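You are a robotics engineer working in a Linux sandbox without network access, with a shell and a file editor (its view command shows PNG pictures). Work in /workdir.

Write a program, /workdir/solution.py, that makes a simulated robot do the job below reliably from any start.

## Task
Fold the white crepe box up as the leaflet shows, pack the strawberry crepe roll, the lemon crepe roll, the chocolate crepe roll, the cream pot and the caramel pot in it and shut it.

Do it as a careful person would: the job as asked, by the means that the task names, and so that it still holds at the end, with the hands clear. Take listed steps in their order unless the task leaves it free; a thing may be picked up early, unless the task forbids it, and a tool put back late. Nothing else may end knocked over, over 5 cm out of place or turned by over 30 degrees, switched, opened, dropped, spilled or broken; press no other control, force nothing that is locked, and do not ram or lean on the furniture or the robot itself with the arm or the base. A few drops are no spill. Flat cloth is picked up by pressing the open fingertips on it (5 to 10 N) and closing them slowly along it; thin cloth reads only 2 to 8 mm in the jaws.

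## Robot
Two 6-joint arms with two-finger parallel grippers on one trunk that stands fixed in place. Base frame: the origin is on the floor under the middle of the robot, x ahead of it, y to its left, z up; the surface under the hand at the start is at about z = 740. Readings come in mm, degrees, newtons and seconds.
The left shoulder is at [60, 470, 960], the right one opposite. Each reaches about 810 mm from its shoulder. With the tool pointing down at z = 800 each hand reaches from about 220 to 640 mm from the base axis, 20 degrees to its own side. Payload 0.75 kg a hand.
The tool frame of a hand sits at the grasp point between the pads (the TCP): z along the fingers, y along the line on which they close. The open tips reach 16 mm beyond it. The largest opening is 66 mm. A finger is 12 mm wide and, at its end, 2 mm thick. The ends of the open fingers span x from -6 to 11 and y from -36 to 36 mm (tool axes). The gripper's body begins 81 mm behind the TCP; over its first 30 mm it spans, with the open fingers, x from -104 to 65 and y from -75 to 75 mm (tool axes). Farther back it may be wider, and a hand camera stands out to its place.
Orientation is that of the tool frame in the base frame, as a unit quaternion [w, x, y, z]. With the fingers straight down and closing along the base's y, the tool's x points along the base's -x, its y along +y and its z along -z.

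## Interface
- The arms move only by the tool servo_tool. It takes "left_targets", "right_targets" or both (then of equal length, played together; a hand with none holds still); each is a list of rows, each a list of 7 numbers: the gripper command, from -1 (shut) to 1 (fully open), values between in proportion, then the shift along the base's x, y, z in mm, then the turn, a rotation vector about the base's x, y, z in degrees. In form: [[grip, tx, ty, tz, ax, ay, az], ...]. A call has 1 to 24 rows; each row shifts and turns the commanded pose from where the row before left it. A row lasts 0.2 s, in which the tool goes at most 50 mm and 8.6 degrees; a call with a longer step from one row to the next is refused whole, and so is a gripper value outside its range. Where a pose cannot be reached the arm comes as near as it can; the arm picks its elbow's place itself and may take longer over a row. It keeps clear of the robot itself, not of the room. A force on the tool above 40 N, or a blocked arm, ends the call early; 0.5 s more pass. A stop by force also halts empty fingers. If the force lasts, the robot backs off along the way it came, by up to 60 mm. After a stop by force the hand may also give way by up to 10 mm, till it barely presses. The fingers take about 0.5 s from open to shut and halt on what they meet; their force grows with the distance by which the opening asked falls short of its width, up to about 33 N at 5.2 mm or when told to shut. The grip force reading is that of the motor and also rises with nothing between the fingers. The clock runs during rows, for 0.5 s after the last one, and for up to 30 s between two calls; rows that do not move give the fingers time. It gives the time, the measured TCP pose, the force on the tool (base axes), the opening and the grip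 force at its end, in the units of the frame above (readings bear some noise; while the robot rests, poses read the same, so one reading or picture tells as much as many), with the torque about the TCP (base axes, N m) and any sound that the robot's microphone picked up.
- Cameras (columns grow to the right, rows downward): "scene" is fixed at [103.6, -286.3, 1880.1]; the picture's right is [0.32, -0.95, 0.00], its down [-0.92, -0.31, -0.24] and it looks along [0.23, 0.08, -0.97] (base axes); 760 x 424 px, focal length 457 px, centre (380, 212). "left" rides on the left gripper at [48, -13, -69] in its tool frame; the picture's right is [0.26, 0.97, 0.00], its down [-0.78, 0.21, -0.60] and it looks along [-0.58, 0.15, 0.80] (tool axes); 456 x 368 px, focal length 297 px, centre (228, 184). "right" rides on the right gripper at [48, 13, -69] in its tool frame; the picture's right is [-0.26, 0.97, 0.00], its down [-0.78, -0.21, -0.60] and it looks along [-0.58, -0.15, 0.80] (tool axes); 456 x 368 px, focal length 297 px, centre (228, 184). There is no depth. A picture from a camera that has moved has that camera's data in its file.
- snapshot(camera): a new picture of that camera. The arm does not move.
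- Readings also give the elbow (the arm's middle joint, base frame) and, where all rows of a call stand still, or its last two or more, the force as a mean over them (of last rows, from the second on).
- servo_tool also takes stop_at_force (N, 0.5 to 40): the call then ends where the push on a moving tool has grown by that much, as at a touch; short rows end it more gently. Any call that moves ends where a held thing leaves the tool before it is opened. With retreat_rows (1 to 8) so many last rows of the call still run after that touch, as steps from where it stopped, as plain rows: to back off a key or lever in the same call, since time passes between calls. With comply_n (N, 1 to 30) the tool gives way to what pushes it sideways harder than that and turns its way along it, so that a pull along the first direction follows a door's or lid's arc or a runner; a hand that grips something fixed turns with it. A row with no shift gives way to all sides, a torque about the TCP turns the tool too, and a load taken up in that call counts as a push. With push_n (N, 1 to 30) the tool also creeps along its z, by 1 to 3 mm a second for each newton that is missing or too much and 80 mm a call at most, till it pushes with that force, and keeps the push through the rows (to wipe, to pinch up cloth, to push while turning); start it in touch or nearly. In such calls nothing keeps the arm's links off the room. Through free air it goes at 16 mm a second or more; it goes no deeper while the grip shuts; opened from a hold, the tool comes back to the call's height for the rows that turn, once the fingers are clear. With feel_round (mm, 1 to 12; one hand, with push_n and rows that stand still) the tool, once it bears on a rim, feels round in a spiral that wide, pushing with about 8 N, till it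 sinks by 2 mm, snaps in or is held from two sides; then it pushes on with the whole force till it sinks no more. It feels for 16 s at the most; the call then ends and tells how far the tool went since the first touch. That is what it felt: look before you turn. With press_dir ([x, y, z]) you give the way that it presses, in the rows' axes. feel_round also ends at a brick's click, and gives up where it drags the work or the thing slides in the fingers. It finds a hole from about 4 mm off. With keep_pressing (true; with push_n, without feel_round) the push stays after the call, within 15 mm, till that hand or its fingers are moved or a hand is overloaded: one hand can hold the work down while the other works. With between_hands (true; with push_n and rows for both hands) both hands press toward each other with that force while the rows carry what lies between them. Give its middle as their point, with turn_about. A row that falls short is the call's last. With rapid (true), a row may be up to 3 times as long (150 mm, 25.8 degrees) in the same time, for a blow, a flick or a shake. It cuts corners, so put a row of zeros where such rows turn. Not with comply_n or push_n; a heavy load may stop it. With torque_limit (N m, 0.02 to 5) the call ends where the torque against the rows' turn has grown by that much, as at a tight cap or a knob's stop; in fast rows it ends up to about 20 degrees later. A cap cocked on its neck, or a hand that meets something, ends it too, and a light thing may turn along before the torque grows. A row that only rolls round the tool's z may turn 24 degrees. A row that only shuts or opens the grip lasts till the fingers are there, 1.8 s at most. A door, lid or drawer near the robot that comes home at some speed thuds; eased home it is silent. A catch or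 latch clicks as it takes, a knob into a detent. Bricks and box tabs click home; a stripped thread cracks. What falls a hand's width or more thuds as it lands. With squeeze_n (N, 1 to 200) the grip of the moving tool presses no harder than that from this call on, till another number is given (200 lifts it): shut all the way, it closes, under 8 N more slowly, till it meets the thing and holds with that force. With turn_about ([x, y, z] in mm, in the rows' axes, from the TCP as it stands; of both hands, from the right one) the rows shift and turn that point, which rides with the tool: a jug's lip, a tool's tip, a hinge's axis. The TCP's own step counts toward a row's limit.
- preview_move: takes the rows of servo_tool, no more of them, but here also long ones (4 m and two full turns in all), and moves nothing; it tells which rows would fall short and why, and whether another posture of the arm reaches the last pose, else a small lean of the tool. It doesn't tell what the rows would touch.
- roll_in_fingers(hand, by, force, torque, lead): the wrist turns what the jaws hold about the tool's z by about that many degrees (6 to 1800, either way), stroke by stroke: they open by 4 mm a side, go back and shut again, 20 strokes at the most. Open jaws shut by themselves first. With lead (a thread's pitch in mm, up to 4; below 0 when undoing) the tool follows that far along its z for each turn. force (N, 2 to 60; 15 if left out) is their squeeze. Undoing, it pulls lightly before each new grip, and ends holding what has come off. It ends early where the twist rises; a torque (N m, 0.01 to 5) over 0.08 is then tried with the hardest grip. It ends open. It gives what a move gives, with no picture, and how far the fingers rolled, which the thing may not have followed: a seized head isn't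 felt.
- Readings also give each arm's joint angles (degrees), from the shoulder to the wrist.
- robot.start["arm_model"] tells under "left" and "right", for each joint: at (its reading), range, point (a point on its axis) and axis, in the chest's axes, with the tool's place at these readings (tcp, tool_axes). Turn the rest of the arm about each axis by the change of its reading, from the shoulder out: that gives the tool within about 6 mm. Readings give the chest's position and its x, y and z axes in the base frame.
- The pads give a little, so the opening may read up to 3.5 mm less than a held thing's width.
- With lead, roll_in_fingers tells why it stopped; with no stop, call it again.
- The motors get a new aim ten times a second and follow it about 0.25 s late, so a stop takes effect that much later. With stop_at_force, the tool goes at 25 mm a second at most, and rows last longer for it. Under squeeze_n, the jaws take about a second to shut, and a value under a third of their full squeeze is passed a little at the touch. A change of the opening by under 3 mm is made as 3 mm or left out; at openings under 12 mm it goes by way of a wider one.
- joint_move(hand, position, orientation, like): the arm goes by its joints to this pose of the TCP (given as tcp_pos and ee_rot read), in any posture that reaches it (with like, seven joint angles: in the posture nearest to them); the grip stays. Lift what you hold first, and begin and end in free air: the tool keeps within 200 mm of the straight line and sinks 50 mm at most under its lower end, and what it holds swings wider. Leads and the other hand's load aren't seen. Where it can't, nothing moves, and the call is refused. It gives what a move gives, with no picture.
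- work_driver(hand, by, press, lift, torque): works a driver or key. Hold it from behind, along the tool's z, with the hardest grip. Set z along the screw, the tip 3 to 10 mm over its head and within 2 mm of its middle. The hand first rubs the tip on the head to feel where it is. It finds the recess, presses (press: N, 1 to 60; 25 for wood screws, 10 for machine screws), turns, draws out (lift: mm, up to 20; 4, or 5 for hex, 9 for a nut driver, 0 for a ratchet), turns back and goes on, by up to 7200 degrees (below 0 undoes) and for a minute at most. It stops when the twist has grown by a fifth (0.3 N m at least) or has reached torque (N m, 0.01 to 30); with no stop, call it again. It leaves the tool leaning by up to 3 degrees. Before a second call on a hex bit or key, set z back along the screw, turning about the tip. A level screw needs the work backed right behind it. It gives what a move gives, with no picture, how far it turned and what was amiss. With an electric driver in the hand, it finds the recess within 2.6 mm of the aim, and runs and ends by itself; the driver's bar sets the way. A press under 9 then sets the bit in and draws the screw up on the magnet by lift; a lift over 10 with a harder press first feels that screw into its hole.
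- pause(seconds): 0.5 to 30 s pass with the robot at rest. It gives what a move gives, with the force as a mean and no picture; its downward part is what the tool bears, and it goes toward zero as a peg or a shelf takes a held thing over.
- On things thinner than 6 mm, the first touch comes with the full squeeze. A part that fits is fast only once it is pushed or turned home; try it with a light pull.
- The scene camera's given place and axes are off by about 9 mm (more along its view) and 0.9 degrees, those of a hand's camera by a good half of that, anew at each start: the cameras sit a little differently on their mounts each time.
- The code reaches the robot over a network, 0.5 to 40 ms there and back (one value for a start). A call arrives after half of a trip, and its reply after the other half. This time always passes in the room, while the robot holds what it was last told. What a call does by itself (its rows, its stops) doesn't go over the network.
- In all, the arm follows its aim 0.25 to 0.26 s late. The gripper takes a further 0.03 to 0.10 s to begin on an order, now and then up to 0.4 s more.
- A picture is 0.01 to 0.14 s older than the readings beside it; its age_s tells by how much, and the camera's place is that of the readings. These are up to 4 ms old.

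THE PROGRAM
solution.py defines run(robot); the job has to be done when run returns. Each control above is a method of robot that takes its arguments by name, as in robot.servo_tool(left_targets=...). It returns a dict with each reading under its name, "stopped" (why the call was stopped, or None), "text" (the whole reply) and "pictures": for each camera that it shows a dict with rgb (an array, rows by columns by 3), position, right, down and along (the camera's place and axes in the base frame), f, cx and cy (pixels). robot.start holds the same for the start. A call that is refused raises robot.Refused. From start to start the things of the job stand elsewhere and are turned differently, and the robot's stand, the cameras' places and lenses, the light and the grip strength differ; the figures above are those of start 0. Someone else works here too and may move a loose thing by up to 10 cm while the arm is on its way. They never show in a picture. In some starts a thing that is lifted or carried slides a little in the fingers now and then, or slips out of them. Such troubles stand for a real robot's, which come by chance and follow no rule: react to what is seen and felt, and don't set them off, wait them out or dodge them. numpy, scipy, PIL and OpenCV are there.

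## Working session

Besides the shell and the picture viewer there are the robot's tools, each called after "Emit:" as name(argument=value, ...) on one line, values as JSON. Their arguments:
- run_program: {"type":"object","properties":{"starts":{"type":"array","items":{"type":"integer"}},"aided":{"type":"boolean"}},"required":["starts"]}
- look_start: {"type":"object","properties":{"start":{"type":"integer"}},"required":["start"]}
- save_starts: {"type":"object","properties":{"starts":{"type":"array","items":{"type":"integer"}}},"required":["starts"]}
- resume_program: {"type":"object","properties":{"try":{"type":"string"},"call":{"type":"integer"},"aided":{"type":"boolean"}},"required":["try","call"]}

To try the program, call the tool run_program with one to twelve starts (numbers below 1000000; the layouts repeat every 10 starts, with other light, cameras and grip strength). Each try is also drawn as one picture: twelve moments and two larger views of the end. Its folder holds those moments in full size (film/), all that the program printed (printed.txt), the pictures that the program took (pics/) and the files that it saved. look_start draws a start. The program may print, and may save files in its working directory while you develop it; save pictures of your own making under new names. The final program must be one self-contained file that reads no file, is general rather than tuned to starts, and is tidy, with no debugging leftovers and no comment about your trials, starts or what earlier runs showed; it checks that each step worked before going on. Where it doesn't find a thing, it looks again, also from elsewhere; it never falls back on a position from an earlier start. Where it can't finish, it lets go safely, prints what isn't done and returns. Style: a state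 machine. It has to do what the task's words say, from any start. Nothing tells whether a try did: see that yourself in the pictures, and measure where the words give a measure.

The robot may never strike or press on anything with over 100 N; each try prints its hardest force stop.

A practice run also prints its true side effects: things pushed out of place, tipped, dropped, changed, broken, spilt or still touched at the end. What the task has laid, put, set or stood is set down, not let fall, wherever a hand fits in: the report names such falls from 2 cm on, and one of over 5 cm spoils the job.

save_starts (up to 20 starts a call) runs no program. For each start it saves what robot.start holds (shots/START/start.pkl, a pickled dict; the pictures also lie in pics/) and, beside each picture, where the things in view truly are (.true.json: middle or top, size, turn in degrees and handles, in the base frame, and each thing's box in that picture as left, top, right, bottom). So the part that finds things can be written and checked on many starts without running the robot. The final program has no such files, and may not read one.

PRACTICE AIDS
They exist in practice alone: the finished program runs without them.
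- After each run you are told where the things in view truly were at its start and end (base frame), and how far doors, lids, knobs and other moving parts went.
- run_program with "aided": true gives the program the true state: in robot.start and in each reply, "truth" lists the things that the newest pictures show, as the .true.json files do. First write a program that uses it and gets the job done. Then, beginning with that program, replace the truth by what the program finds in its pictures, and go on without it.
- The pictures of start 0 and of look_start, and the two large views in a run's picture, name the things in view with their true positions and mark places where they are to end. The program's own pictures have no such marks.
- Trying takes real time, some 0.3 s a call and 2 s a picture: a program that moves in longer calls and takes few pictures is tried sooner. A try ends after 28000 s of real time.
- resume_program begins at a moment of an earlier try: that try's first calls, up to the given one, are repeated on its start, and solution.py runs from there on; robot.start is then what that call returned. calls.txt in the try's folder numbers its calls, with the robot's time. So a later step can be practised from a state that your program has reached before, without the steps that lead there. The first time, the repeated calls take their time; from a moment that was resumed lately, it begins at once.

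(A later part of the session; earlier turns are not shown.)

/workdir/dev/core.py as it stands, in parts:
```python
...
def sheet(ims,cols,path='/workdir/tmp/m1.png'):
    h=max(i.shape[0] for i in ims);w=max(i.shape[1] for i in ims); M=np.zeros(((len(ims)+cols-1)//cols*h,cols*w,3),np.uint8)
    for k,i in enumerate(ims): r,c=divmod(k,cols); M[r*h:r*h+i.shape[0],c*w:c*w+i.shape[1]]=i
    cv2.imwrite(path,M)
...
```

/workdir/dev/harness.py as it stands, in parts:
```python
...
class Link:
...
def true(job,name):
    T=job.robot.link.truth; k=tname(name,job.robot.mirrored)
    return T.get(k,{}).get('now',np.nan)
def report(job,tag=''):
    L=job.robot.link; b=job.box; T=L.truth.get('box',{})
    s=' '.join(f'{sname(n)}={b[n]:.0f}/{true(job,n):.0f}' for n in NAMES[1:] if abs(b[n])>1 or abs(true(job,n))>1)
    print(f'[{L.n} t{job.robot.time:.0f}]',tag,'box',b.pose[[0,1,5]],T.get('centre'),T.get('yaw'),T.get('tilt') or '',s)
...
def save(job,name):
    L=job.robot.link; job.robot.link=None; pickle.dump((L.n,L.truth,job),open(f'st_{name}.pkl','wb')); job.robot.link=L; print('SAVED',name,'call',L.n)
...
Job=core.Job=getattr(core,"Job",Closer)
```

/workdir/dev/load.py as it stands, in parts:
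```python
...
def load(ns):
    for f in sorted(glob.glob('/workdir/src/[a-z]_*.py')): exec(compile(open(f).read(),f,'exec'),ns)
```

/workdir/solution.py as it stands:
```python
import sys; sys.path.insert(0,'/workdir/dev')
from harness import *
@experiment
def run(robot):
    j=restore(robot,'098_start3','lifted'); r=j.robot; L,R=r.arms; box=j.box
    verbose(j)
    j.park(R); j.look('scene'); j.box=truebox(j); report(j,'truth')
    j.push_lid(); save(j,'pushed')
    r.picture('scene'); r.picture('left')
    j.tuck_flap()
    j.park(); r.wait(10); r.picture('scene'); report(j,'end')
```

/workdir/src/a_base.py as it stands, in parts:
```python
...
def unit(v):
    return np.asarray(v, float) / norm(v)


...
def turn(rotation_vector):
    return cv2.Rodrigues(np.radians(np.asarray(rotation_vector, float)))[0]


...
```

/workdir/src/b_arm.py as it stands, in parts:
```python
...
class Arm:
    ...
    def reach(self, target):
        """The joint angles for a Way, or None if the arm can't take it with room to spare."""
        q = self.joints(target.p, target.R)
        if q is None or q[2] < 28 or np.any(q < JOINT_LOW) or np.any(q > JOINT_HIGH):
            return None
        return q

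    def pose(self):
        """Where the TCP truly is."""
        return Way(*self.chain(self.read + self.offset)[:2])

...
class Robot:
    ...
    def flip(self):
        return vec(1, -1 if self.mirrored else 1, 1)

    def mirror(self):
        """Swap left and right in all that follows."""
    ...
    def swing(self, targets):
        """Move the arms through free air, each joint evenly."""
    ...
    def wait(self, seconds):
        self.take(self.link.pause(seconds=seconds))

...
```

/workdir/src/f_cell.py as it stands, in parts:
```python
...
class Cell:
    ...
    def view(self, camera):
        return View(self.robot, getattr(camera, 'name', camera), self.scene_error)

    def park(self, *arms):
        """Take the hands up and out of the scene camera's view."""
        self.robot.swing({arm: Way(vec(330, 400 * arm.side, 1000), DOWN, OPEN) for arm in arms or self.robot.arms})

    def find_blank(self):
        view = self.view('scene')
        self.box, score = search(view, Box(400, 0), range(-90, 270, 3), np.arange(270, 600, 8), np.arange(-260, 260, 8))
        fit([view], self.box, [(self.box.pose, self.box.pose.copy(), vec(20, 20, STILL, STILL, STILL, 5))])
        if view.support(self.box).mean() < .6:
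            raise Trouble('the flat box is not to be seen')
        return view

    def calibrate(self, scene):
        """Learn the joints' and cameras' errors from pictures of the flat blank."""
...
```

```bash
cd /workdir; ls shots/3 shots/3/pics; python3 - <<'E'
import json,glob
for f in glob.glob('shots/3/pics/*scene*.true.json')+glob.glob('shots/3/*scene*.true.json'):
    for t in json.load(open(f)):
        if 'crepe box' in t['name'] and t['name']!='white crepe box': continue
        print(t)
E
ls runs | tail -5; grep -h "" runs/037_start0/log.txt 2>/dev/null | head -20; cat runs/037_start0/calls.txt | tail -3
```

```text
shots/3:
pics
start.pkl

shots/3/pics:
000_left.json
000_left.png
000_left.true.json
000_right.json
000_right.png
000_right.true.json
000_scene.json
000_scene.png
000_scene.true.json
095_start3
096_start3
097_start3
098_start3
099_start3
[2 t2]  box [388.3 142.4  -0.5] [397.0, 154.0, 741.0] 178.0  
[30 t36] 15 box [393.  158.8  -1.5] [397.0, 154.0, 741.0] 178.0  
[-0.2 -0.1  0.2 -0.7  1.6 -0.6] [-2.6  1.2 -3.9  0.4 -0.1  0. ]
[-0.8  0.   0.   3.7  0.2 -2.4] [-5.1 -3.7  5.6  0.2 -0.3 -0.1]
[ 4.4  2.4 -6.4  0.9  0.3 -0.8] [0.1 0.2 0.1 0.1 0.  0.1]
SAVED cal call 31
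29 35.5 s snapshot
30 35.8 s snapshot
31 40.0 s servo_toolTraceback (most recent call last):
  File "<stdin>", line 4, in <module>
TypeError: string indices must be integers, not 'str'
```

```bash
cd /workdir; python3 - <<'E'
import json,glob,pickle
d=pickle.load(open('shots/3/start.pkl','rb')); print(d.keys())
j=json.load(open('shots/3/pics/000_scene.true.json'))
print(j.keys())
for k,v in j.items():
    if isinstance(v,list):
        for t in v:
            if 'crepe box ' in t['name']: continue
            print(t)
    else: print(k,v)
E
cat runs/037_start0/solution.py 2>/dev/null; ls runs/037_start0
```

```text
dict_keys(['stopped', 'text', 't', 'left_tcp_pos', 'left_ee_rot', 'left_force', 'left_ft_torque', 'left_opening', 'left_grasp_force', 'left_joint angles', 'left_elbow', 'right_tcp_pos', 'right_ee_rot', 'right_force', 'right_ft_torque', 'right_opening', 'right_grasp_force', 'right_joint angles', 'right_elbow', 'chest position', 'chest axes', 'pictures', 'arm_model'])
dict_keys(['time_s', 'things'])
time_s 0.0
{'name': 'white crepe box', 'centre': [446.0, 94.0, 741.0], 'size': [203.0, 213.0, 3.0], 'yaw': -174.0, 'tilt': 0, 'foot_top_z': [740.0, 743.0], 'box': [287, 213, 368, 318]}
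{'name': 'strawberry crepe roll', 'centre': [510.0, 460.0, 750.0], 'size': [120.0, 32.0, 21.0], 'yaw': 2.0, 'tilt': 0, 'foot_top_z': [740.0, 761.0], 'box': [201, 324, 238, 364]}
{'name': 'lemon crepe roll', 'centre': [376.0, 347.0, 750.0], 'size': [120.0, 32.0, 21.0], 'yaw': 18.0, 'tilt': 0, 'foot_top_z': [740.0, 761.0], 'box': [265, 335, 309, 366]}
{'name': 'chocolate crepe roll', 'centre': [641.0, -338.0, 750.0], 'size': [120.0, 32.0, 21.0], 'yaw': 161.0, 'tilt': 0, 'foot_top_z': [740.0, 761.0], 'box': [387, 107, 411, 140]}
{'name': 'cream pot', 'centre': [482.0, -394.0, 750.0], 'size': [43.0, 43.0, 21.0], 'yaw': 10.0, 'tilt': 0, 'foot_top_z': [740.0, 761.0], 'box': [442, 136, 456, 151]}
{'name': 'caramel pot', 'centre': [545.0, -498.0, 750.0], 'size': [43.0, 43.0, 21.0], 'yaw': -169.0, 'tilt': 0, 'foot_top_z': [740.0, 761.0], 'box': [449, 103, 463, 118]}
import sys; sys.path.insert(0,'/workdir/dev')
from harness import *
@experiment
def run(robot):
    j=Cell(Link(robot)); r=j.robot
    j.park(); v=j.find_blank()
    if cos(j.box.pose[5])<0: r.mirror(); v=j.find_blank()
    report(j); views=j.calibrate(v); report(j,len(views))
    for a in r.arms: print(a.offset,a.mount)
    print(j.scene_error, np.array([v.slack for v in views[1:]]).std(0))
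    sheet([draw(v,j.box,.5) for v in views[1:]],7,'cal.jpg')
    j.park(); save(j,'cal')
cal.jpg
calls.txt
film
film.png
log.txt
pics
printed.txt
solution.py
st_cal.pkl
```

```bash
cd /workdir; python3 - <<'E'
import re
s=open('src/f_cell.py').read()
s=s.replace("""        self.robot.swing({arm: Way(vec(330, 400 * arm.side, 1000), DOWN, OPEN) for arm in arms or self.robot.arms})
""","""        self.robot.swing({arm: Way(vec(250, 600 * arm.side, 1020), turn(34 * arm.side * EZ) @ DOWN, OPEN)
                          for arm in arms or self.robot.arms})
""")
open('src/f_cell.py','w').write(s)
E
cat > solution.py <<'E'
import sys; sys.path.insert(0,'/workdir/dev')
from harness import *
@experiment
def run(robot):
    t0=time.time(); print('wall',time.strftime('%X'))
    j=Job(Link(robot)); r=j.robot
    j.park(); v=j.find_blank()
    if cos(j.box.pose[5])<0: r.mirror(); v=j.find_blank()
    report(j); views=j.calibrate(v); report(j,len(views))
    for a in r.arms: print(a.offset,a.mount)
    j.park(); data=[]; T=dict(r.link.truth); save(j,'cal')
    data.append(('scene',None,j.view('scene')))
    m=r.flip()
    for name,t in T.items():
        if not name.endswith(('roll','pot')): continue
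        c=np.array(t['centre'])*m; yaw=t['yaw']*m[1]; arm=r.left if c[1]>0 else r.right
        best=None
        for lean in (0,10,20,30,40,50):
            for roll in (0,90,180,270):
                out=unit((c-arm.shoulder)*vec(1,1,0))
                R=turn(np.cross(out,EZ)*lean)@turn(EZ*(yaw+roll))@DOWN
                w=Way(c+EZ*90,R,OPEN); q=arm.reach(w)
                if q is not None and roll%180==0 and abs(q[5])<100 and best is None: best=w
        if best is None: print('no',name); continue
        r.swing({arm:best._replace(p=best.p+EZ*60)}) if arm.reach(best._replace(p=best.p+EZ*60)) is not None else None
        r.swing({arm:best}); r.wait(.5)
        data.append((arm.name,name,j.view(arm)))
        j.park(arm)
    pickle.dump((data,r.link.truth,r.mirrored,j.box),open('items.pkl','wb'))
    print('wall',time.strftime('%X'),r.time)
E
```

```text
(no output)
```

Emit:
run_program(starts=[0,1,2,3,4,5,6,7,8,9], aided=true)

```text
start 0: the program ran to its end; ended at 89 s after 57 calls; force stops 0; side effects: none; picture: runs/100_start0/film.png
truly, at the start (base frame, mm): white crepe box middle [397.0, 154.0, 741.0], turned 178.0 degrees; strawberry crepe roll middle [451.0, 466.0, 750.0], turned -32.0 degrees; white crepe box inside top [397.0, 152.0, 743.0], turned 178.0 degrees; lemon crepe roll middle [654.0, 356.0, 750.0], turned -144.0 degrees; chocolate crepe roll middle [624.0, -430.0, 750.0], turned -144.0 degrees; cream pot middle [348.0, -395.0, 750.0], turned -99.0 degrees; caramel pot middle [328.0, -513.0, 750.0], turned -80.0 degrees; white crepe box right lid wing middle [271.0, -107.0, 741.0], turned to 0.0 degrees (shut 90.0, open 0.0); white crepe box lid middle [389.0, -107.0, 741.0], turned to 0.0 degrees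 (shut 90.0, open 0.0); white crepe box lid flap middle [385.0, -231.0, 741.0], turned to 0.0 degrees (shut 90.0, open 0.0); white crepe box right side middle [269.0, 158.0, 741.0], turned to 0.0 degrees (shut 90.0, open 0.0); white crepe box right front ear middle [273.0, 290.0, 741.0], turned to -0.0 degrees (shut 90.0, open 0.0); white crepe box front wall middle [401.0, 287.0, 741.0], turned to -0.0 degrees (shut 90.0, open 0.0); white crepe box right back ear middle [265.0, 25.0, 741.0], turned to 0.0 degrees (shut 90.0, open 0.0); white crepe box back wall middle [393.0, 21.0, 741.0], turned to -0.0 degrees (shut 90.0, open 0.0); white crepe box left lid wing middle [507.0, -115.0, 741.0], turned to 0.0 degrees (shut 90.0, open 0.0)
truly, at the end (base frame, mm): white crepe box middle [397.0, 154.0, 741.0], turned 178.0 degrees; strawberry crepe roll middle [451.0, 466.0, 750.0], turned -32.0 degrees; white crepe box inside top [397.0, 152.0, 743.0], turned 178.0 degrees; lemon crepe roll middle [654.0, 356.0, 750.0], turned -144.0 degrees; chocolate crepe roll middle [624.0, -430.0, 750.0], turned -144.0 degrees; cream pot middle [348.0, -395.0, 750.0], turned -99.0 degrees; caramel pot middle [328.0, -513.0, 750.0], turned -80.0 degrees; white crepe box inner wall middle [403.0, 346.0, 741.0], turned to 0.0 degrees (shut 90.0, open 0.0); white crepe box right front ear middle [273.0, 290.0, 741.0], turned to -0.0 degrees (shut 90.0, open 0.0); white crepe box wall top middle [402.0, 317.0, 741.0], turned to -0.0 degrees (shut 90.0, open 0.0); white crepe box front wall middle [401.0, 287.0, 741.0], turned to -0.0 degrees (shut 90.0, open 0.0)
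truly, parts that move: white crepe box right lid wing turns from 90 (shut) to 0 (open) degrees: 0 at the start, 0 to 0 on the way, 0 at the end; white crepe box lid turns from 90 (shut) to 0 (open) degrees: 0 at the start, 0 to 0 on the way, 0 at the end; white crepe box lid flap turns from 90 (shut) to 0 (open) degrees: 0 at the start, 0 to 0 on the way, 0 at the end; white crepe box right side turns from 90 (shut) to 0 (open) degrees: 0 at the start, 0 to 0 on the way, 0 at the end; white crepe box right front ear turns from 90 (shut) to 0 (open) degrees: -0 at the start, -0 to -0 on the way, -0 at the end; white crepe box front wall turns from 90 (shut) to 0 (open) degrees: -0 at the start, -0 to -0 on the way, -0 at the end; white crepe box right back ear turns from 90 (shut) to 0 (open) degrees: 0 at the start, 0 to 0 on the way, 0 at the end; white crepe box back wall turns from 90 (shut) to 0 (open) degrees: -0 at the start, -0 to -0 on the way, -0 at the end

start 1: the program ran to its end; ended at 90 s after 57 calls; force stops 0; side effects: none; picture: runs/100_start1/film.png
truly, at the start (base frame, mm): white crepe box middle [487.0, -20.0, 741.0], turned -178.0 degrees; strawberry crepe roll middle [384.0, 328.0, 750.0], turned -49.0 degrees; white crepe box inside top [487.0, -22.0, 743.0], turned -178.0 degrees; lemon crepe roll middle [609.0, 349.0, 750.0], turned -95.0 degrees; chocolate crepe roll middle [735.0, -402.0, 750.0], turned 110.0 degrees; cream pot middle [339.0, -415.0, 750.0], turned -160.0 degrees; caramel pot middle [585.0, -493.0, 750.0], turned 176.0 degrees; white crepe box right lid wing middle [378.0, -289.0, 741.0], turned to 0.0 degrees (shut 90.0, open 0.0); white crepe box lid middle [496.0, -281.0, 741.0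], turned to 0.0 degrees (shut 90.0, open 0.0); white crepe box right front ear middle [354.0, 108.0, 741.0], turned to -0.0 degrees (shut 90.0, open 0.0); white crepe box right back ear middle [363.0, -157.0, 741.0], turned to 0.0 degrees (shut 90.0, open 0.0); white crepe box lid flap middle [500.0, -405.0, 741.0], turned to 0.0 degrees (shut 90.0, open 0.0); white crepe box back wall middle [491.0, -153.0, 741.0], turned to -0.0 degrees (shut 90.0, open 0.0); white crepe box right side middle [358.0, -25.0, 741.0], turned to 0.0 degrees (shut 90.0, open 0.0); white crepe box left lid wing middle [614.0, -281.0, 741.0], turned to 0.0 degrees (shut 90.0, open 0.0); white crepe box front wall middle [482.0, 113.0, 741.0], turned to -0.0 degrees (shut 90.0, open 0.0)
truly, at the end (base frame, mm): white crepe box middle [487.0, -20.0, 741.0], turned -178.0 degrees; strawberry crepe roll middle [384.0, 328.0, 750.0], turned -49.0 degrees; white crepe box inside top [487.0, -22.0, 743.0], turned -178.0 degrees; lemon crepe roll middle [609.0, 349.0, 750.0], turned -95.0 degrees; chocolate crepe roll middle [735.0, -402.0, 750.0], turned 110.0 degrees; cream pot middle [339.0, -415.0, 750.0], turned -160.0 degrees; caramel pot middle [585.0, -493.0, 750.0], turned 176.0 degrees; white crepe box lid flap middle [500.0, -405.0, 741.0], turned to 0.0 degrees (shut 90.0, open 0.0); white crepe box right lid wing middle [378.0, -289.0, 741.0], turned to 0.0 degrees (shut 90.0, open 0.0)
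truly, parts that move: white crepe box right lid wing turns from 90 (shut) to 0 (open) degrees: 0 at the start, 0 to 0 on the way, 0 at the end; white crepe box lid turns from 90 (shut) to 0 (open) degrees: 0 at the start, 0 to 0 on the way, 0 at the end; white crepe box right front ear turns from 90 (shut) to 0 (open) degrees: -0 at the start, -0 to -0 on the way, -0 at the end; white crepe box right back ear turns from 90 (shut) to 0 (open) degrees: 0 at the start, 0 to 0 on the way, 0 at the end; white crepe box lid flap turns from 90 (shut) to 0 (open) degrees: 0 at the start, 0 to 0 on the way, 0 at the end; white crepe box back wall turns from 90 (shut) to 0 (open) degrees: -0 at the start, -0 to -0 on the way, -0 at the end; white crepe box right side turns from 90 (shut) to 0 (open) degrees: 0 at the start, 0 to 0 on the way, 0 at the end; white crepe box left lid wing turns from 90 (shut) to 0 (open) degrees: 0 at the start, 0 to 0 on the way, 0 at the end

start 2: the program ran to its end; ended at 86 s after 58 calls; force stops 0; side effects: none; picture: runs/100_start2/film.png
truly, at the start (base frame, mm): white crepe box middle [447.0, -49.0, 741.0], turned 2.0 degrees; strawberry crepe roll middle [435.0, 433.0, 750.0], turned -143.0 degrees; lemon crepe roll middle [591.0, 417.0, 750.0], turned -131.0 degrees; chocolate crepe roll middle [347.0, -393.0, 750.0], turned -29.0 degrees; cream pot middle [344.0, -538.0, 750.0], turned 166.0 degrees; caramel pot middle [474.0, -521.0, 750.0], turned -147.0 degrees; white crepe box left back ear middle [314.0, 79.0, 741.0], turned to 0.0 degrees (shut 90.0, open 0.0); white crepe box back wall middle [442.0, 85.0, 741.0], turned to -0.0 degrees (shut 90.0, open 0.0); white crepe box left lid wing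 middle [319.0, 212.0, 741.0], turned to 0.0 degrees (shut 90.0, open 0.0); white crepe box inner wall middle [455.0, -241.0, 741.0], turned to 0.0 degrees (shut 90.0, open 0.0); white crepe box left side middle [319.0, -54.0, 741.0], turned to 0.0 degrees (shut 90.0, open 0.0); white crepe box lid middle [437.0, 213.0, 741.0], turned to 0.0 degrees (shut 90.0, open 0.0); white crepe box wall top middle [454.0, -212.0, 741.0], turned to -0.0 degrees (shut 90.0, open 0.0); white crepe box front wall middle [453.0, -182.0, 741.0], turned to -0.0 degrees (shut 90.0, open 0.0); white crepe box left front ear middle [325.0, -186.0, 741.0], turned to -0.0 degrees (shut 90.0, open 0.0); white crepe box right front ear middle [580.0, -176.0, 741.0], turned to -0.0 degrees (shut 90.0, open 0.0)
truly, at the end (base frame, mm): white crepe box middle [447.0, -49.0, 741.0], turned 2.0 degrees; strawberry crepe roll middle [435.0, 433.0, 750.0], turned -143.0 degrees; white crepe box inside top [447.0, -47.0, 743.0], turned 2.0 degrees; lemon crepe roll middle [591.0, 417.0, 750.0], turned -131.0 degrees; chocolate crepe roll middle [347.0, -393.0, 750.0], turned -29.0 degrees; cream pot middle [344.0, -538.0, 750.0], turned 166.0 degrees; caramel pot middle [474.0, -521.0, 750.0], turned -147.0 degrees; white crepe box lid flap middle [432.0, 336.0, 741.0], turned to 0.0 degrees (shut 90.0, open 0.0)
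truly, parts that move: white crepe box left back ear turns from 90 (shut) to 0 (open) degrees: 0 at the start, 0 to 0 on the way, 0 at the end; white crepe box back wall turns from 90 (shut) to 0 (open) degrees: -0 at the start, -0 to -0 on the way, -0 at the end; white crepe box left lid wing turns from 90 (shut) to 0 (open) degrees: 0 at the start, 0 to 0 on the way, 0 at the end; white crepe box inner wall turns from 90 (shut) to 0 (open) degrees: 0 at the start, 0 to 0 on the way, 0 at the end; white crepe box left side turns from 90 (shut) to 0 (open) degrees: 0 at the start, 0 to 0 on the way, 0 at the end; white crepe box lid turns from 90 (shut) to 0 (open) degrees: 0 at the start, 0 to 0 on the way, 0 at the end; white crepe box wall top turns from 90 (shut) to 0 (open) degrees: -0 at the start, -0 to -0 on the way, -0 at the end; white crepe box front wall turns from 90 (shut) to 0 (open) degrees: -0 at the start, -0 to -0 on the way, -0 at the end

start 3: the program ran to its end; ended at 90 s after 57 calls; force stops 0; side effects: none; picture: runs/100_start3/film.png
truly, at the start (base frame, mm): white crepe box middle [446.0, 94.0, 741.0], turned -174.0 degrees; strawberry crepe roll middle [510.0, 460.0, 750.0], turned 2.0 degrees; white crepe box inside top [446.0, 93.0, 743.0], turned -174.0 degrees; lemon crepe roll middle [376.0, 347.0, 750.0], turned 18.0 degrees; chocolate crepe roll middle [641.0, -338.0, 750.0], turned 161.0 degrees; cream pot middle [482.0, -394.0, 750.0], turned 10.0 degrees; caramel pot middle [545.0, -498.0, 750.0], turned -169.0 degrees; white crepe box right side middle [319.0, 81.0, 741.0], turned to 0.0 degrees (shut 90.0, open 0.0); white crepe box right back ear middle [332.0, -51.0, 741.0], turned to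 0.0 degrees (shut 90.0, open 0.0); white crepe box right lid wing middle [356.0, -181.0, 741.0], turned to 0.0 degrees (shut 90.0, open 0.0); white crepe box right front ear middle [305.0, 213.0, 741.0], turned to -0.0 degrees (shut 90.0, open 0.0); white crepe box back wall middle [460.0, -38.0, 741.0], turned to -0.0 degrees (shut 90.0, open 0.0); white crepe box front wall middle [433.0, 227.0, 741.0], turned to -0.0 degrees (shut 90.0, open 0.0); white crepe box lid middle [473.0, -166.0, 741.0], turned to 0.0 degrees (shut 90.0, open 0.0); white crepe box wall top middle [430.0, 257.0, 741.0], turned to -0.0 degrees (shut 90.0, open 0.0); white crepe box inner wall middle [427.0, 286.0, 741.0], turned to 0.0 degrees (shut 90.0, open 0.0)
truly, at the end (base frame, mm): white crepe box middle [446.0, 94.0, 741.0], turned -174.0 degrees; strawberry crepe roll middle [510.0, 460.0, 750.0], turned 2.0 degrees; white crepe box inside top [446.0, 93.0, 743.0], turned -174.0 degrees; lemon crepe roll middle [376.0, 347.0, 750.0], turned 18.0 degrees; chocolate crepe roll middle [641.0, -338.0, 750.0], turned 161.0 degrees; cream pot middle [482.0, -394.0, 750.0], turned 10.0 degrees; caramel pot middle [545.0, -498.0, 750.0], turned -169.0 degrees
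truly, parts that move: white crepe box right side turns from 90 (shut) to 0 (open) degrees: 0 at the start, 0 to 0 on the way, 0 at the end; white crepe box right back ear turns from 90 (shut) to 0 (open) degrees: 0 at the start, 0 to 0 on the way, 0 at the end; white crepe box right lid wing turns from 90 (shut) to 0 (open) degrees: 0 at the start, 0 to 0 on the way, 0 at the end; white crepe box right front ear turns from 90 (shut) to 0 (open) degrees: -0 at the start, -0 to -0 on the way, -0 at the end; white crepe box back wall turns from 90 (shut) to 0 (open) degrees: -0 at the start, -0 to -0 on the way, -0 at the end; white crepe box front wall turns from 90 (shut) to 0 (open) degrees: -0 at the start, -0 to -0 on the way, -0 at the end; white crepe box lid turns from 90 (shut) to 0 (open) degrees: 0 at the start, 0 to 0 on the way, 0 at the end; white crepe box wall top turns from 90 (shut) to 0 (open) degrees: -0 at the start, -0 to -0 on the way, -0 at the end

start 4: the program ran to its end; ended at 94 s after 56 calls; force stops 0; side effects: none; picture: runs/100_start4/film.png
truly, at the start (base frame, mm): white crepe box middle [465.0, 59.0, 741.0], turned -175.0 degrees; strawberry crepe roll middle [405.0, 439.0, 750.0], turned 113.0 degrees; white crepe box inside top [465.0, 57.0, 743.0], turned -175.0 degrees; lemon crepe roll middle [693.0, 336.0, 750.0], turned -178.0 degrees; chocolate crepe roll middle [404.0, -426.0, 750.0], turned -164.0 degrees; cream pot middle [303.0, -165.0, 750.0], turned -116.0 degrees; caramel pot middle [668.0, -333.0, 750.0], turned -6.0 degrees; white crepe box right front ear middle [325.0, 179.0, 741.0], turned to -0.0 degrees (shut 90.0, open 0.0); white crepe box right side middle [337.0, 47.0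, 741.0], turned to 0.0 degrees (shut 90.0, open 0.0); white crepe box right back ear middle [350.0, -85.0, 741.0], turned to 0.0 degrees (shut 90.0, open 0.0); white crepe box front wall middle [452.0, 192.0, 741.0], turned to -0.0 degrees (shut 90.0, open 0.0); white crepe box wall top middle [449.0, 221.0, 741.0], turned to -0.0 degrees (shut 90.0, open 0.0); white crepe box inner wall middle [447.0, 250.0, 741.0], turned to 0.0 degrees (shut 90.0, open 0.0); white crepe box right lid wing middle [372.0, -216.0, 741.0], turned to 0.0 degrees (shut 90.0, open 0.0); white crepe box back wall middle [478.0, -74.0, 741.0], turned to -0.0 degrees (shut 90.0, open 0.0); white crepe box lid middle [490.0, -201.0, 741.0], turned to 0.0 degrees (shut 90.0, open 0.0)
truly, at the end (base frame, mm): white crepe box middle [465.0, 59.0, 741.0], turned -175.0 degrees; strawberry crepe roll middle [405.0, 439.0, 750.0], turned 113.0 degrees; white crepe box inside top [465.0, 57.0, 743.0], turned -175.0 degrees; lemon crepe roll middle [693.0, 336.0, 750.0], turned -178.0 degrees; chocolate crepe roll middle [404.0, -426.0, 750.0], turned -164.0 degrees; cream pot middle [303.0, -165.0, 750.0], turned -116.0 degrees; caramel pot middle [668.0, -333.0, 750.0], turned -6.0 degrees
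truly, parts that move: white crepe box right front ear turns from 90 (shut) to 0 (open) degrees: -0 at the start, -0 to -0 on the way, -0 at the end; white crepe box right side turns from 90 (shut) to 0 (open) degrees: 0 at the start, 0 to 0 on the way, 0 at the end; white crepe box right back ear turns from 90 (shut) to 0 (open) degrees: 0 at the start, 0 to 0 on the way, 0 at the end; white crepe box front wall turns from 90 (shut) to 0 (open) degrees: -0 at the start, -0 to -0 on the way, -0 at the end; white crepe box wall top turns from 90 (shut) to 0 (open) degrees: -0 at the start, -0 to -0 on the way, -0 at the end; white crepe box inner wall turns from 90 (shut) to 0 (open) degrees: 0 at the start, 0 to 0 on the way, 0 at the end; white crepe box right lid wing turns from 90 (shut) to 0 (open) degrees: 0 at the start, 0 to 0 on the way, 0 at the end; white crepe box back wall turns from 90 (shut) to 0 (open) degrees: -0 at the start, -0 to -0 on the way, -0 at the end

start 5: the program ran to its end; ended at 92 s after 56 calls; force stops 0; side effects: none; picture: runs/100_start5/film.png
truly, at the start (base frame, mm): white crepe box middle [403.0, 8.0, 741.0], turned 158.0 degrees; strawberry crepe roll middle [324.0, 419.0, 750.0], turned 125.0 degrees; white crepe box inside top [402.0, 6.0, 743.0], turned 158.0 degrees; lemon crepe roll middle [626.0, 372.0, 750.0], turned 5.0 degrees; chocolate crepe roll middle [392.0, -511.0, 750.0], turned 166.0 degrees; cream pot middle [566.0, -303.0, 750.0], turned -111.0 degrees; caramel pot middle [695.0, -282.0, 750.0], turned -39.0 degrees; white crepe box right front ear middle [333.0, 179.0, 741.0], turned to -0.0 degrees (shut 90.0, open 0.0); white crepe box lid middle [305.0, -234.0, 741.0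], turned to 0.0 degrees (shut 90.0, open 0.0); white crepe box left lid wing middle [413.0, -282.0, 741.0], turned to 0.0 degrees (shut 90.0, open 0.0); white crepe box right side middle [284.0, 56.0, 741.0], turned to 0.0 degrees (shut 90.0, open 0.0); white crepe box back wall middle [353.0, -116.0, 741.0], turned to -0.0 degrees (shut 90.0, open 0.0); white crepe box front wall middle [452.0, 132.0, 741.0], turned to -0.0 degrees (shut 90.0, open 0.0); white crepe box wall top middle [463.0, 159.0, 741.0], turned to -0.0 degrees (shut 90.0, open 0.0); white crepe box left back ear middle [472.0, -163.0, 741.0], turned to 0.0 degrees (shut 90.0, open 0.0); white crepe box inner wall middle [474.0, 187.0, 741.0], turned to 0.0 degrees (shut 90.0, open 0.0)
truly, at the end (base frame, mm): white crepe box middle [403.0, 8.0, 741.0], turned 158.0 degrees; strawberry crepe roll middle [324.0, 419.0, 750.0], turned 125.0 degrees; white crepe box inside top [402.0, 6.0, 743.0], turned 158.0 degrees; lemon crepe roll middle [626.0, 372.0, 750.0], turned 5.0 degrees; chocolate crepe roll middle [392.0, -511.0, 750.0], turned 166.0 degrees; cream pot middle [566.0, -303.0, 750.0], turned -111.0 degrees; caramel pot middle [695.0, -282.0, 750.0], turned -39.0 degrees; white crepe box lid flap middle [259.0, -349.0, 741.0], turned to 0.0 degrees (shut 90.0, open 0.0)
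truly, parts that move: white crepe box right front ear turns from 90 (shut) to 0 (open) degrees: -0 at the start, -0 to -0 on the way, -0 at the end; white crepe box lid turns from 90 (shut) to 0 (open) degrees: 0 at the start, 0 to 0 on the way, 0 at the end; white crepe box left lid wing turns from 90 (shut) to 0 (open) degrees: 0 at the start, 0 to 0 on the way, 0 at the end; white crepe box right side turns from 90 (shut) to 0 (open) degrees: 0 at the start, 0 to 0 on the way, 0 at the end; white crepe box back wall turns from 90 (shut) to 0 (open) degrees: -0 at the start, -0 to -0 on the way, -0 at the end; white crepe box front wall turns from 90 (shut) to 0 (open) degrees: -0 at the start, -0 to -0 on the way, -0 at the end; white crepe box wall top turns from 90 (shut) to 0 (open) degrees: -0 at the start, -0 to -0 on the way, -0 at the end; white crepe box left back ear turns from 90 (shut) to 0 (open) degrees: 0 at the start, 0 to 0 on the way, 0 at the end

start 6: the program ran to its end; ended at 91 s after 57 calls; force stops 0; side effects: none; picture: runs/100_start6/film.png
truly, at the start (base frame, mm): white crepe box middle [437.0, 29.0, 741.0], turned 175.0 degrees; strawberry crepe roll middle [337.0, 269.0, 750.0], turned 62.0 degrees; white crepe box inside top [437.0, 28.0, 743.0], turned 175.0 degrees; lemon crepe roll middle [553.0, 361.0, 750.0], turned 165.0 degrees; chocolate crepe roll middle [591.0, -385.0, 750.0], turned -9.0 degrees; cream pot middle [582.0, -525.0, 750.0], turned -39.0 degrees; caramel pot middle [443.0, -480.0, 750.0], turned -56.0 degrees; white crepe box lid middle [414.0, -231.0, 741.0], turned to 0.0 degrees (shut 90.0, open 0.0); white crepe box left lid wing middle [531.0, -245.0, 741.0], turned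 to 0.0 degrees (shut 90.0, open 0.0); white crepe box lid flap middle [403.0, -354.0, 741.0], turned to 0.0 degrees (shut 90.0, open 0.0); white crepe box back wall middle [425.0, -104.0, 741.0], turned to -0.0 degrees (shut 90.0, open 0.0); white crepe box right lid wing middle [296.0, -224.0, 741.0], turned to 0.0 degrees (shut 90.0, open 0.0); white crepe box left back ear middle [553.0, -114.0, 741.0], turned to 0.0 degrees (shut 90.0, open 0.0); white crepe box right side middle [310.0, 41.0, 741.0], turned to 0.0 degrees (shut 90.0, open 0.0); white crepe box right back ear middle [298.0, -91.0, 741.0], turned to 0.0 degrees (shut 90.0, open 0.0); white crepe box right front ear middle [322.0, 173.0, 741.0], turned to -0.0 degrees (shut 90.0, open 0.0)
truly, at the end (base frame, mm): white crepe box middle [437.0, 29.0, 741.0], turned 175.0 degrees; strawberry crepe roll middle [337.0, 269.0, 750.0], turned 62.0 degrees; white crepe box inside top [437.0, 28.0, 743.0], turned 175.0 degrees; lemon crepe roll middle [553.0, 361.0, 750.0], turned 165.0 degrees; chocolate crepe roll middle [591.0, -385.0, 750.0], turned -9.0 degrees; cream pot middle [582.0, -525.0, 750.0], turned -39.0 degrees; caramel pot middle [443.0, -480.0, 750.0], turned -56.0 degrees; white crepe box lid flap middle [403.0, -354.0, 741.0], turned to 0.0 degrees (shut 90.0, open 0.0)
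truly, parts that move: white crepe box lid turns from 90 (shut) to 0 (open) degrees: 0 at the start, 0 to 0 on the way, 0 at the end; white crepe box left lid wing turns from 90 (shut) to 0 (open) degrees: 0 at the start, 0 to 0 on the way, 0 at the end; white crepe box lid flap turns from 90 (shut) to 0 (open) degrees: 0 at the start, 0 to 0 on the way, 0 at the end; white crepe box back wall turns from 90 (shut) to 0 (open) degrees: -0 at the start, -0 to -0 on the way, -0 at the end; white crepe box right lid wing turns from 90 (shut) to 0 (open) degrees: 0 at the start, 0 to 0 on the way, 0 at the end; white crepe box left back ear turns from 90 (shut) to 0 (open) degrees: 0 at the start, 0 to 0 on the way, 0 at the end; white crepe box right side turns from 90 (shut) to 0 (open) degrees: 0 at the start, 0 to 0 on the way, 0 at the end; white crepe box right back ear turns from 90 (shut) to 0 (open) degrees: 0 at the start, 0 to 0 on the way, 0 at the end

start 7: the program ran to its end; ended at 87 s after 57 calls; force stops 0; side effects: none; picture: runs/100_start7/film.png
truly, at the start (base frame, mm): white crepe box middle [382.0, 119.0, 741.0], turned -178.0 degrees; strawberry crepe roll middle [369.0, 434.0, 750.0], turned 124.0 degrees; white crepe box inside top [382.0, 118.0, 743.0], turned -178.0 degrees; lemon crepe roll middle [658.0, 469.0, 750.0], turned 116.0 degrees; chocolate crepe roll middle [541.0, -427.0, 750.0], turned -160.0 degrees; cream pot middle [376.0, -387.0, 750.0], turned -77.0 degrees; caramel pot middle [307.0, -403.0, 750.0], turned -171.0 degrees; white crepe box right lid wing middle [274.0, -150.0, 741.0], turned to 0.0 degrees (shut 90.0, open 0.0); white crepe box lid middle [392.0, -142.0, 741.0], turned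 to 0.0 degrees (shut 90.0, open 0.0); white crepe box right side middle [254.0, 114.0, 741.0], turned to 0.0 degrees (shut 90.0, open 0.0); white crepe box back wall middle [387.0, -14.0, 741.0], turned to -0.0 degrees (shut 90.0, open 0.0); white crepe box right back ear middle [259.0, -18.0, 741.0], turned to 0.0 degrees (shut 90.0, open 0.0); white crepe box front wall middle [377.0, 252.0, 741.0], turned to -0.0 degrees (shut 90.0, open 0.0); white crepe box right front ear middle [249.0, 247.0, 741.0], turned to -0.0 degrees (shut 90.0, open 0.0); white crepe box lid flap middle [397.0, -265.0, 741.0], turned to 0.0 degrees (shut 90.0, open 0.0); white crepe box wall top middle [376.0, 282.0, 741.0], turned to -0.0 degrees (shut 90.0, open 0.0)
truly, at the end (base frame, mm): white crepe box middle [382.0, 119.0, 741.0], turned -178.0 degrees; strawberry crepe roll middle [369.0, 434.0, 750.0], turned 124.0 degrees; white crepe box inside top [382.0, 118.0, 743.0], turned -178.0 degrees; lemon crepe roll middle [658.0, 469.0, 750.0], turned 116.0 degrees; chocolate crepe roll middle [541.0, -427.0, 750.0], turned -160.0 degrees; cream pot middle [376.0, -387.0, 750.0], turned -77.0 degrees; caramel pot middle [307.0, -403.0, 750.0], turned -171.0 degrees; white crepe box inner wall middle [375.0, 312.0, 741.0], turned to 0.0 degrees (shut 90.0, open 0.0); white crepe box wall top middle [376.0, 282.0, 741.0], turned to -0.0 degrees (shut 90.0, open 0.0); white crepe box right front ear middle [249.0, 247.0, 741.0], turned to -0.0 degrees (shut 90.0, open 0.0)
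truly, parts that move: white crepe box right lid wing turns from 90 (shut) to 0 (open) degrees: 0 at the start, 0 to 0 on the way, 0 at the end; white crepe box lid turns from 90 (shut) to 0 (open) degrees: 0 at the start, 0 to 0 on the way, 0 at the end; white crepe box right side turns from 90 (shut) to 0 (open) degrees: 0 at the start, 0 to 0 on the way, 0 at the end; white crepe box back wall turns from 90 (shut) to 0 (open) degrees: -0 at the start, -0 to -0 on the way, -0 at the end; white crepe box right back ear turns from 90 (shut) to 0 (open) degrees: 0 at the start, 0 to 0 on the way, 0 at the end; white crepe box front wall turns from 90 (shut) to 0 (open) degrees: -0 at the start, -0 to -0 on the way, -0 at the end; white crepe box right front ear turns from 90 (shut) to 0 (open) degrees: -0 at the start, -0 to -0 on the way, -0 at the end; white crepe box lid flap turns from 90 (shut) to 0 (open) degrees: 0 at the start, 0 to 0 on the way, 0 at the end

start 8: the program ran to its end; ended at 91 s after 57 calls; force stops 0; side effects: none; picture: runs/100_start8/film.png
truly, at the start (base frame, mm): white crepe box middle [338.0, 122.0, 741.0], turned 162.0 degrees; strawberry crepe roll middle [322.0, 466.0, 750.0], turned -99.0 degrees; white crepe box inside top [338.0, 120.0, 743.0], turned 162.0 degrees; lemon crepe roll middle [511.0, 485.0, 750.0], turned 174.0 degrees; chocolate crepe roll middle [416.0, -287.0, 750.0], turned -11.0 degrees; cream pot middle [601.0, -288.0, 750.0], turned 13.0 degrees; caramel pot middle [353.0, -364.0, 750.0], turned -43.0 degrees; white crepe box front wall middle [380.0, 249.0, 741.0], turned to -0.0 degrees (shut 90.0, open 0.0); white crepe box wall top middle [389.0, 277.0, 741.0], turned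 to -0.0 degrees (shut 90.0, open 0.0); white crepe box left side middle [460.0, 82.0, 741.0], turned to 0.0 degrees (shut 90.0, open 0.0); white crepe box left front ear middle [501.0, 208.0, 741.0], turned to -0.0 degrees (shut 90.0, open 0.0); white crepe box inner wall middle [398.0, 305.0, 741.0], turned to -0.0 degrees (shut 90.0, open 0.0); white crepe box right side middle [217.0, 162.0, 741.0], turned to 0.0 degrees (shut 90.0, open 0.0); white crepe box right front ear middle [258.0, 288.0, 741.0], turned to -0.0 degrees (shut 90.0, open 0.0); white crepe box back wall middle [297.0, -5.0, 741.0], turned to -0.0 degrees (shut 90.0, open 0.0); white crepe box left back ear middle [419.0, -44.0, 741.0], turned to 0.0 degrees (shut 90.0, open 0.0)
truly, at the end (base frame, mm): white crepe box middle [338.0, 122.0, 741.0], turned 162.0 degrees; strawberry crepe roll middle [322.0, 466.0, 750.0], turned -99.0 degrees; white crepe box inside top [338.0, 120.0, 743.0], turned 162.0 degrees; lemon crepe roll middle [511.0, 485.0, 750.0], turned 174.0 degrees; chocolate crepe roll middle [416.0, -287.0, 750.0], turned -11.0 degrees; cream pot middle [601.0, -288.0, 750.0], turned 13.0 degrees; caramel pot middle [353.0, -364.0, 750.0], turned -43.0 degrees; white crepe box right front ear middle [258.0, 288.0, 741.0], turned to -0.0 degrees (shut 90.0, open 0.0); white crepe box inner wall middle [398.0, 305.0, 741.0], turned to -0.0 degrees (shut 90.0, open 0.0)
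truly, parts that move: white crepe box front wall turns from 90 (shut) to 0 (open) degrees: -0 at the start, -0 to -0 on the way, -0 at the end; white crepe box wall top turns from 90 (shut) to 0 (open) degrees: -0 at the start, -0 to -0 on the way, -0 at the end; white crepe box left side turns from 90 (shut) to 0 (open) degrees: 0 at the start, 0 to 0 on the way, 0 at the end; white crepe box left front ear turns from 90 (shut) to 0 (open) degrees: -0 at the start, -0 to -0 on the way, -0 at the end; white crepe box inner wall turns from 90 (shut) to 0 (open) degrees: -0 at the start, -0 to -0 on the way, -0 at the end; white crepe box right side turns from 90 (shut) to 0 (open) degrees: 0 at the start, 0 to 0 on the way, 0 at the end; white crepe box right front ear turns from 90 (shut) to 0 (open) degrees: -0 at the start, -0 to -0 on the way, -0 at the end; white crepe box back wall turns from 90 (shut) to 0 (open) degrees: -0 at the start, -0 to -0 on the way, -0 at the end

start 9: the program ran to its end; ended at 92 s after 57 calls; force stops 0; side effects: none; picture: runs/100_start9/film.png
truly, at the start (base frame, mm): white crepe box middle [373.0, 83.0, 741.0], turned 152.0 degrees; strawberry crepe roll middle [439.0, 422.0, 750.0], turned -106.0 degrees; white crepe box inside top [372.0, 81.0, 743.0], turned 152.0 degrees; lemon crepe roll middle [619.0, 268.0, 750.0], turned 172.0 degrees; chocolate crepe roll middle [421.0, -328.0, 750.0], turned -69.0 degrees; cream pot middle [417.0, -511.0, 750.0], turned 27.0 degrees; caramel pot middle [573.0, -483.0, 750.0], turned -40.0 degrees; white crepe box left lid wing middle [355.0, -207.0, 741.0], turned to 0.0 degrees (shut 90.0, open 0.0); white crepe box left back ear middle [425.0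, -94.0, 741.0], turned to 0.0 degrees (shut 90.0, open 0.0); white crepe box lid middle [252.0, -149.0, 741.0], turned to 0.0 degrees (shut 90.0, open 0.0); white crepe box right side middle [259.0, 142.0, 741.0], turned to 0.0 degrees (shut 90.0, open 0.0); white crepe box back wall middle [311.0, -35.0, 741.0], turned to -0.0 degrees (shut 90.0, open 0.0); white crepe box lid flap middle [194.0, -258.0, 741.0], turned to 0.0 degrees (shut 90.0, open 0.0); white crepe box front wall middle [434.0, 201.0, 741.0], turned to -0.0 degrees (shut 90.0, open 0.0); white crepe box right front ear middle [320.0, 260.0, 741.0], turned to -0.0 degrees (shut 90.0, open 0.0); white crepe box right back ear middle [198.0, 25.0, 741.0], turned to 0.0 degrees (shut 90.0, open 0.0)
truly, at the end (base frame, mm): white crepe box middle [373.0, 83.0, 741.0], turned 152.0 degrees; strawberry crepe roll middle [439.0, 422.0, 750.0], turned -106.0 degrees; white crepe box inside top [372.0, 81.0, 743.0], turned 152.0 degrees; lemon crepe roll middle [619.0, 268.0, 750.0], turned 172.0 degrees; chocolate crepe roll middle [421.0, -328.0, 750.0], turned -69.0 degrees; cream pot middle [417.0, -511.0, 750.0], turned 27.0 degrees; caramel pot middle [573.0, -483.0, 750.0], turned -40.0 degrees; white crepe box lid flap middle [194.0, -258.0, 741.0], turned to 0.0 degrees (shut 90.0, open 0.0); white crepe box right front ear middle [320.0, 260.0, 741.0], turned to -0.0 degrees (shut 90.0, open 0.0)
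truly, parts that move: white crepe box left lid wing turns from 90 (shut) to 0 (open) degrees: 0 at the start, 0 to 0 on the way, 0 at the end; white crepe box left back ear turns from 90 (shut) to 0 (open) degrees: 0 at the start, 0 to 0 on the way, 0 at the end; white crepe box lid turns from 90 (shut) to 0 (open) degrees: 0 at the start, 0 to 0 on the way, 0 at the end; white crepe box right side turns from 90 (shut) to 0 (open) degrees: 0 at the start, 0 to 0 on the way, 0 at the end; white crepe box back wall turns from 90 (shut) to 0 (open) degrees: -0 at the start, -0 to -0 on the way, -0 at the end; white crepe box lid flap turns from 90 (shut) to 0 (open) degrees: 0 at the start, 0 to 0 on the way, 0 at the end; white crepe box front wall turns from 90 (shut) to 0 (open) degrees: -0 at the start, -0 to -0 on the way, -0 at the end; white crepe box right front ear turns from 90 (shut) to 0 (open) degrees: -0 at the start, -0 to -0 on the way, -0 at the end
```

```bash
cd /workdir; for i in 0 1 2 3 4 5 6 7 8 9; do grep -E "wall [0-9]|^no|Error|Trouble|\] [0-9]+ box" runs/100_start$i/log.txt | tr '\n' '|' | cut -c1-220; echo; done
```

```text
wall 21:01:17|[30 t40] 15 box [392.6 158.8  -1.4] [397.0, 154.0, 741.0] 178.0  |wall 21:03:29 88.6|

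wall 21:01:40|[30 t40] 14 box [485.4 -17.7   2.4] [487.0, -20.0, 741.0] -178.0  |wall 21:03:46 90.5|

wall 21:01:38|[31 t44] 15 box [445.6  46.   -2.4] [447.0, -49.0, 741.0] 2.0  |wall 21:03:43 85.7|

wall 21:01:39|[30 t41] 15 box [448.4  92.9   5.9] [446.0, 94.0, 741.0] -174.0  |wall 21:03:46 90.0|

wall 21:02:03|[30 t41] 15 box [468.   57.6   5.3] [465.0, 59.0, 741.0] -175.0  |wall 21:04:15 94.4|

wall 21:01:18|[30 t40] 15 box [399.9  12.7 -21. ] [403.0, 8.0, 741.0] 158.0  |wall 21:03:30 92.0|

wall 21:02:02|[30 t42] 15 box [438.3  32.4  -5.2] [437.0, 29.0, 741.0] 175.0  |wall 21:04:11 91.2|

wall 21:01:17|[30 t40] 15 box [385.3 117.5   1.9] [382.0, 119.0, 741.0] -178.0  |wall 21:03:22 87.3|

wall 21:01:42|[30 t40] 13 box [341.2 122.5 -18.5] [338.0, 122.0, 741.0] 162.0  |wall 21:03:49 91.3|

wall 21:01:17|[30 t40] 14 box [378.3  83.  -27.5] [373.0, 83.0, 741.0] 152.0  |wall 21:03:30 91.8|
```

```bash
cd /workdir; cat > tmp/v1.py <<'E'
import sys; sys.path.insert(0,'/workdir/dev')
from harness import *
ims=[]
for s in (0,1,4,5):
    data,T,m,box=pickle.load(open(f'/workdir/runs/100_start{s}/items.pkl','rb'))
    ims.append(data[0][2].rgb[:,:,::-1])
sheet(ims,2,'/workdir/tmp/m1.png')
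ims=[]
for s in (0,1,4,5):
    data,T,m,box=pickle.load(open(f'/workdir/runs/100_start{s}/items.pkl','rb'))
    ims+=[cv2.resize(d[2].rgb[:,:,::-1],None,fx=.66,fy=.66,interpolation=cv2.INTER_AREA) for d in data[1:]]
sheet(ims,5,'/workdir/tmp/m2.png')
E
python3 tmp/v1.py
```

```text
(no output)
```

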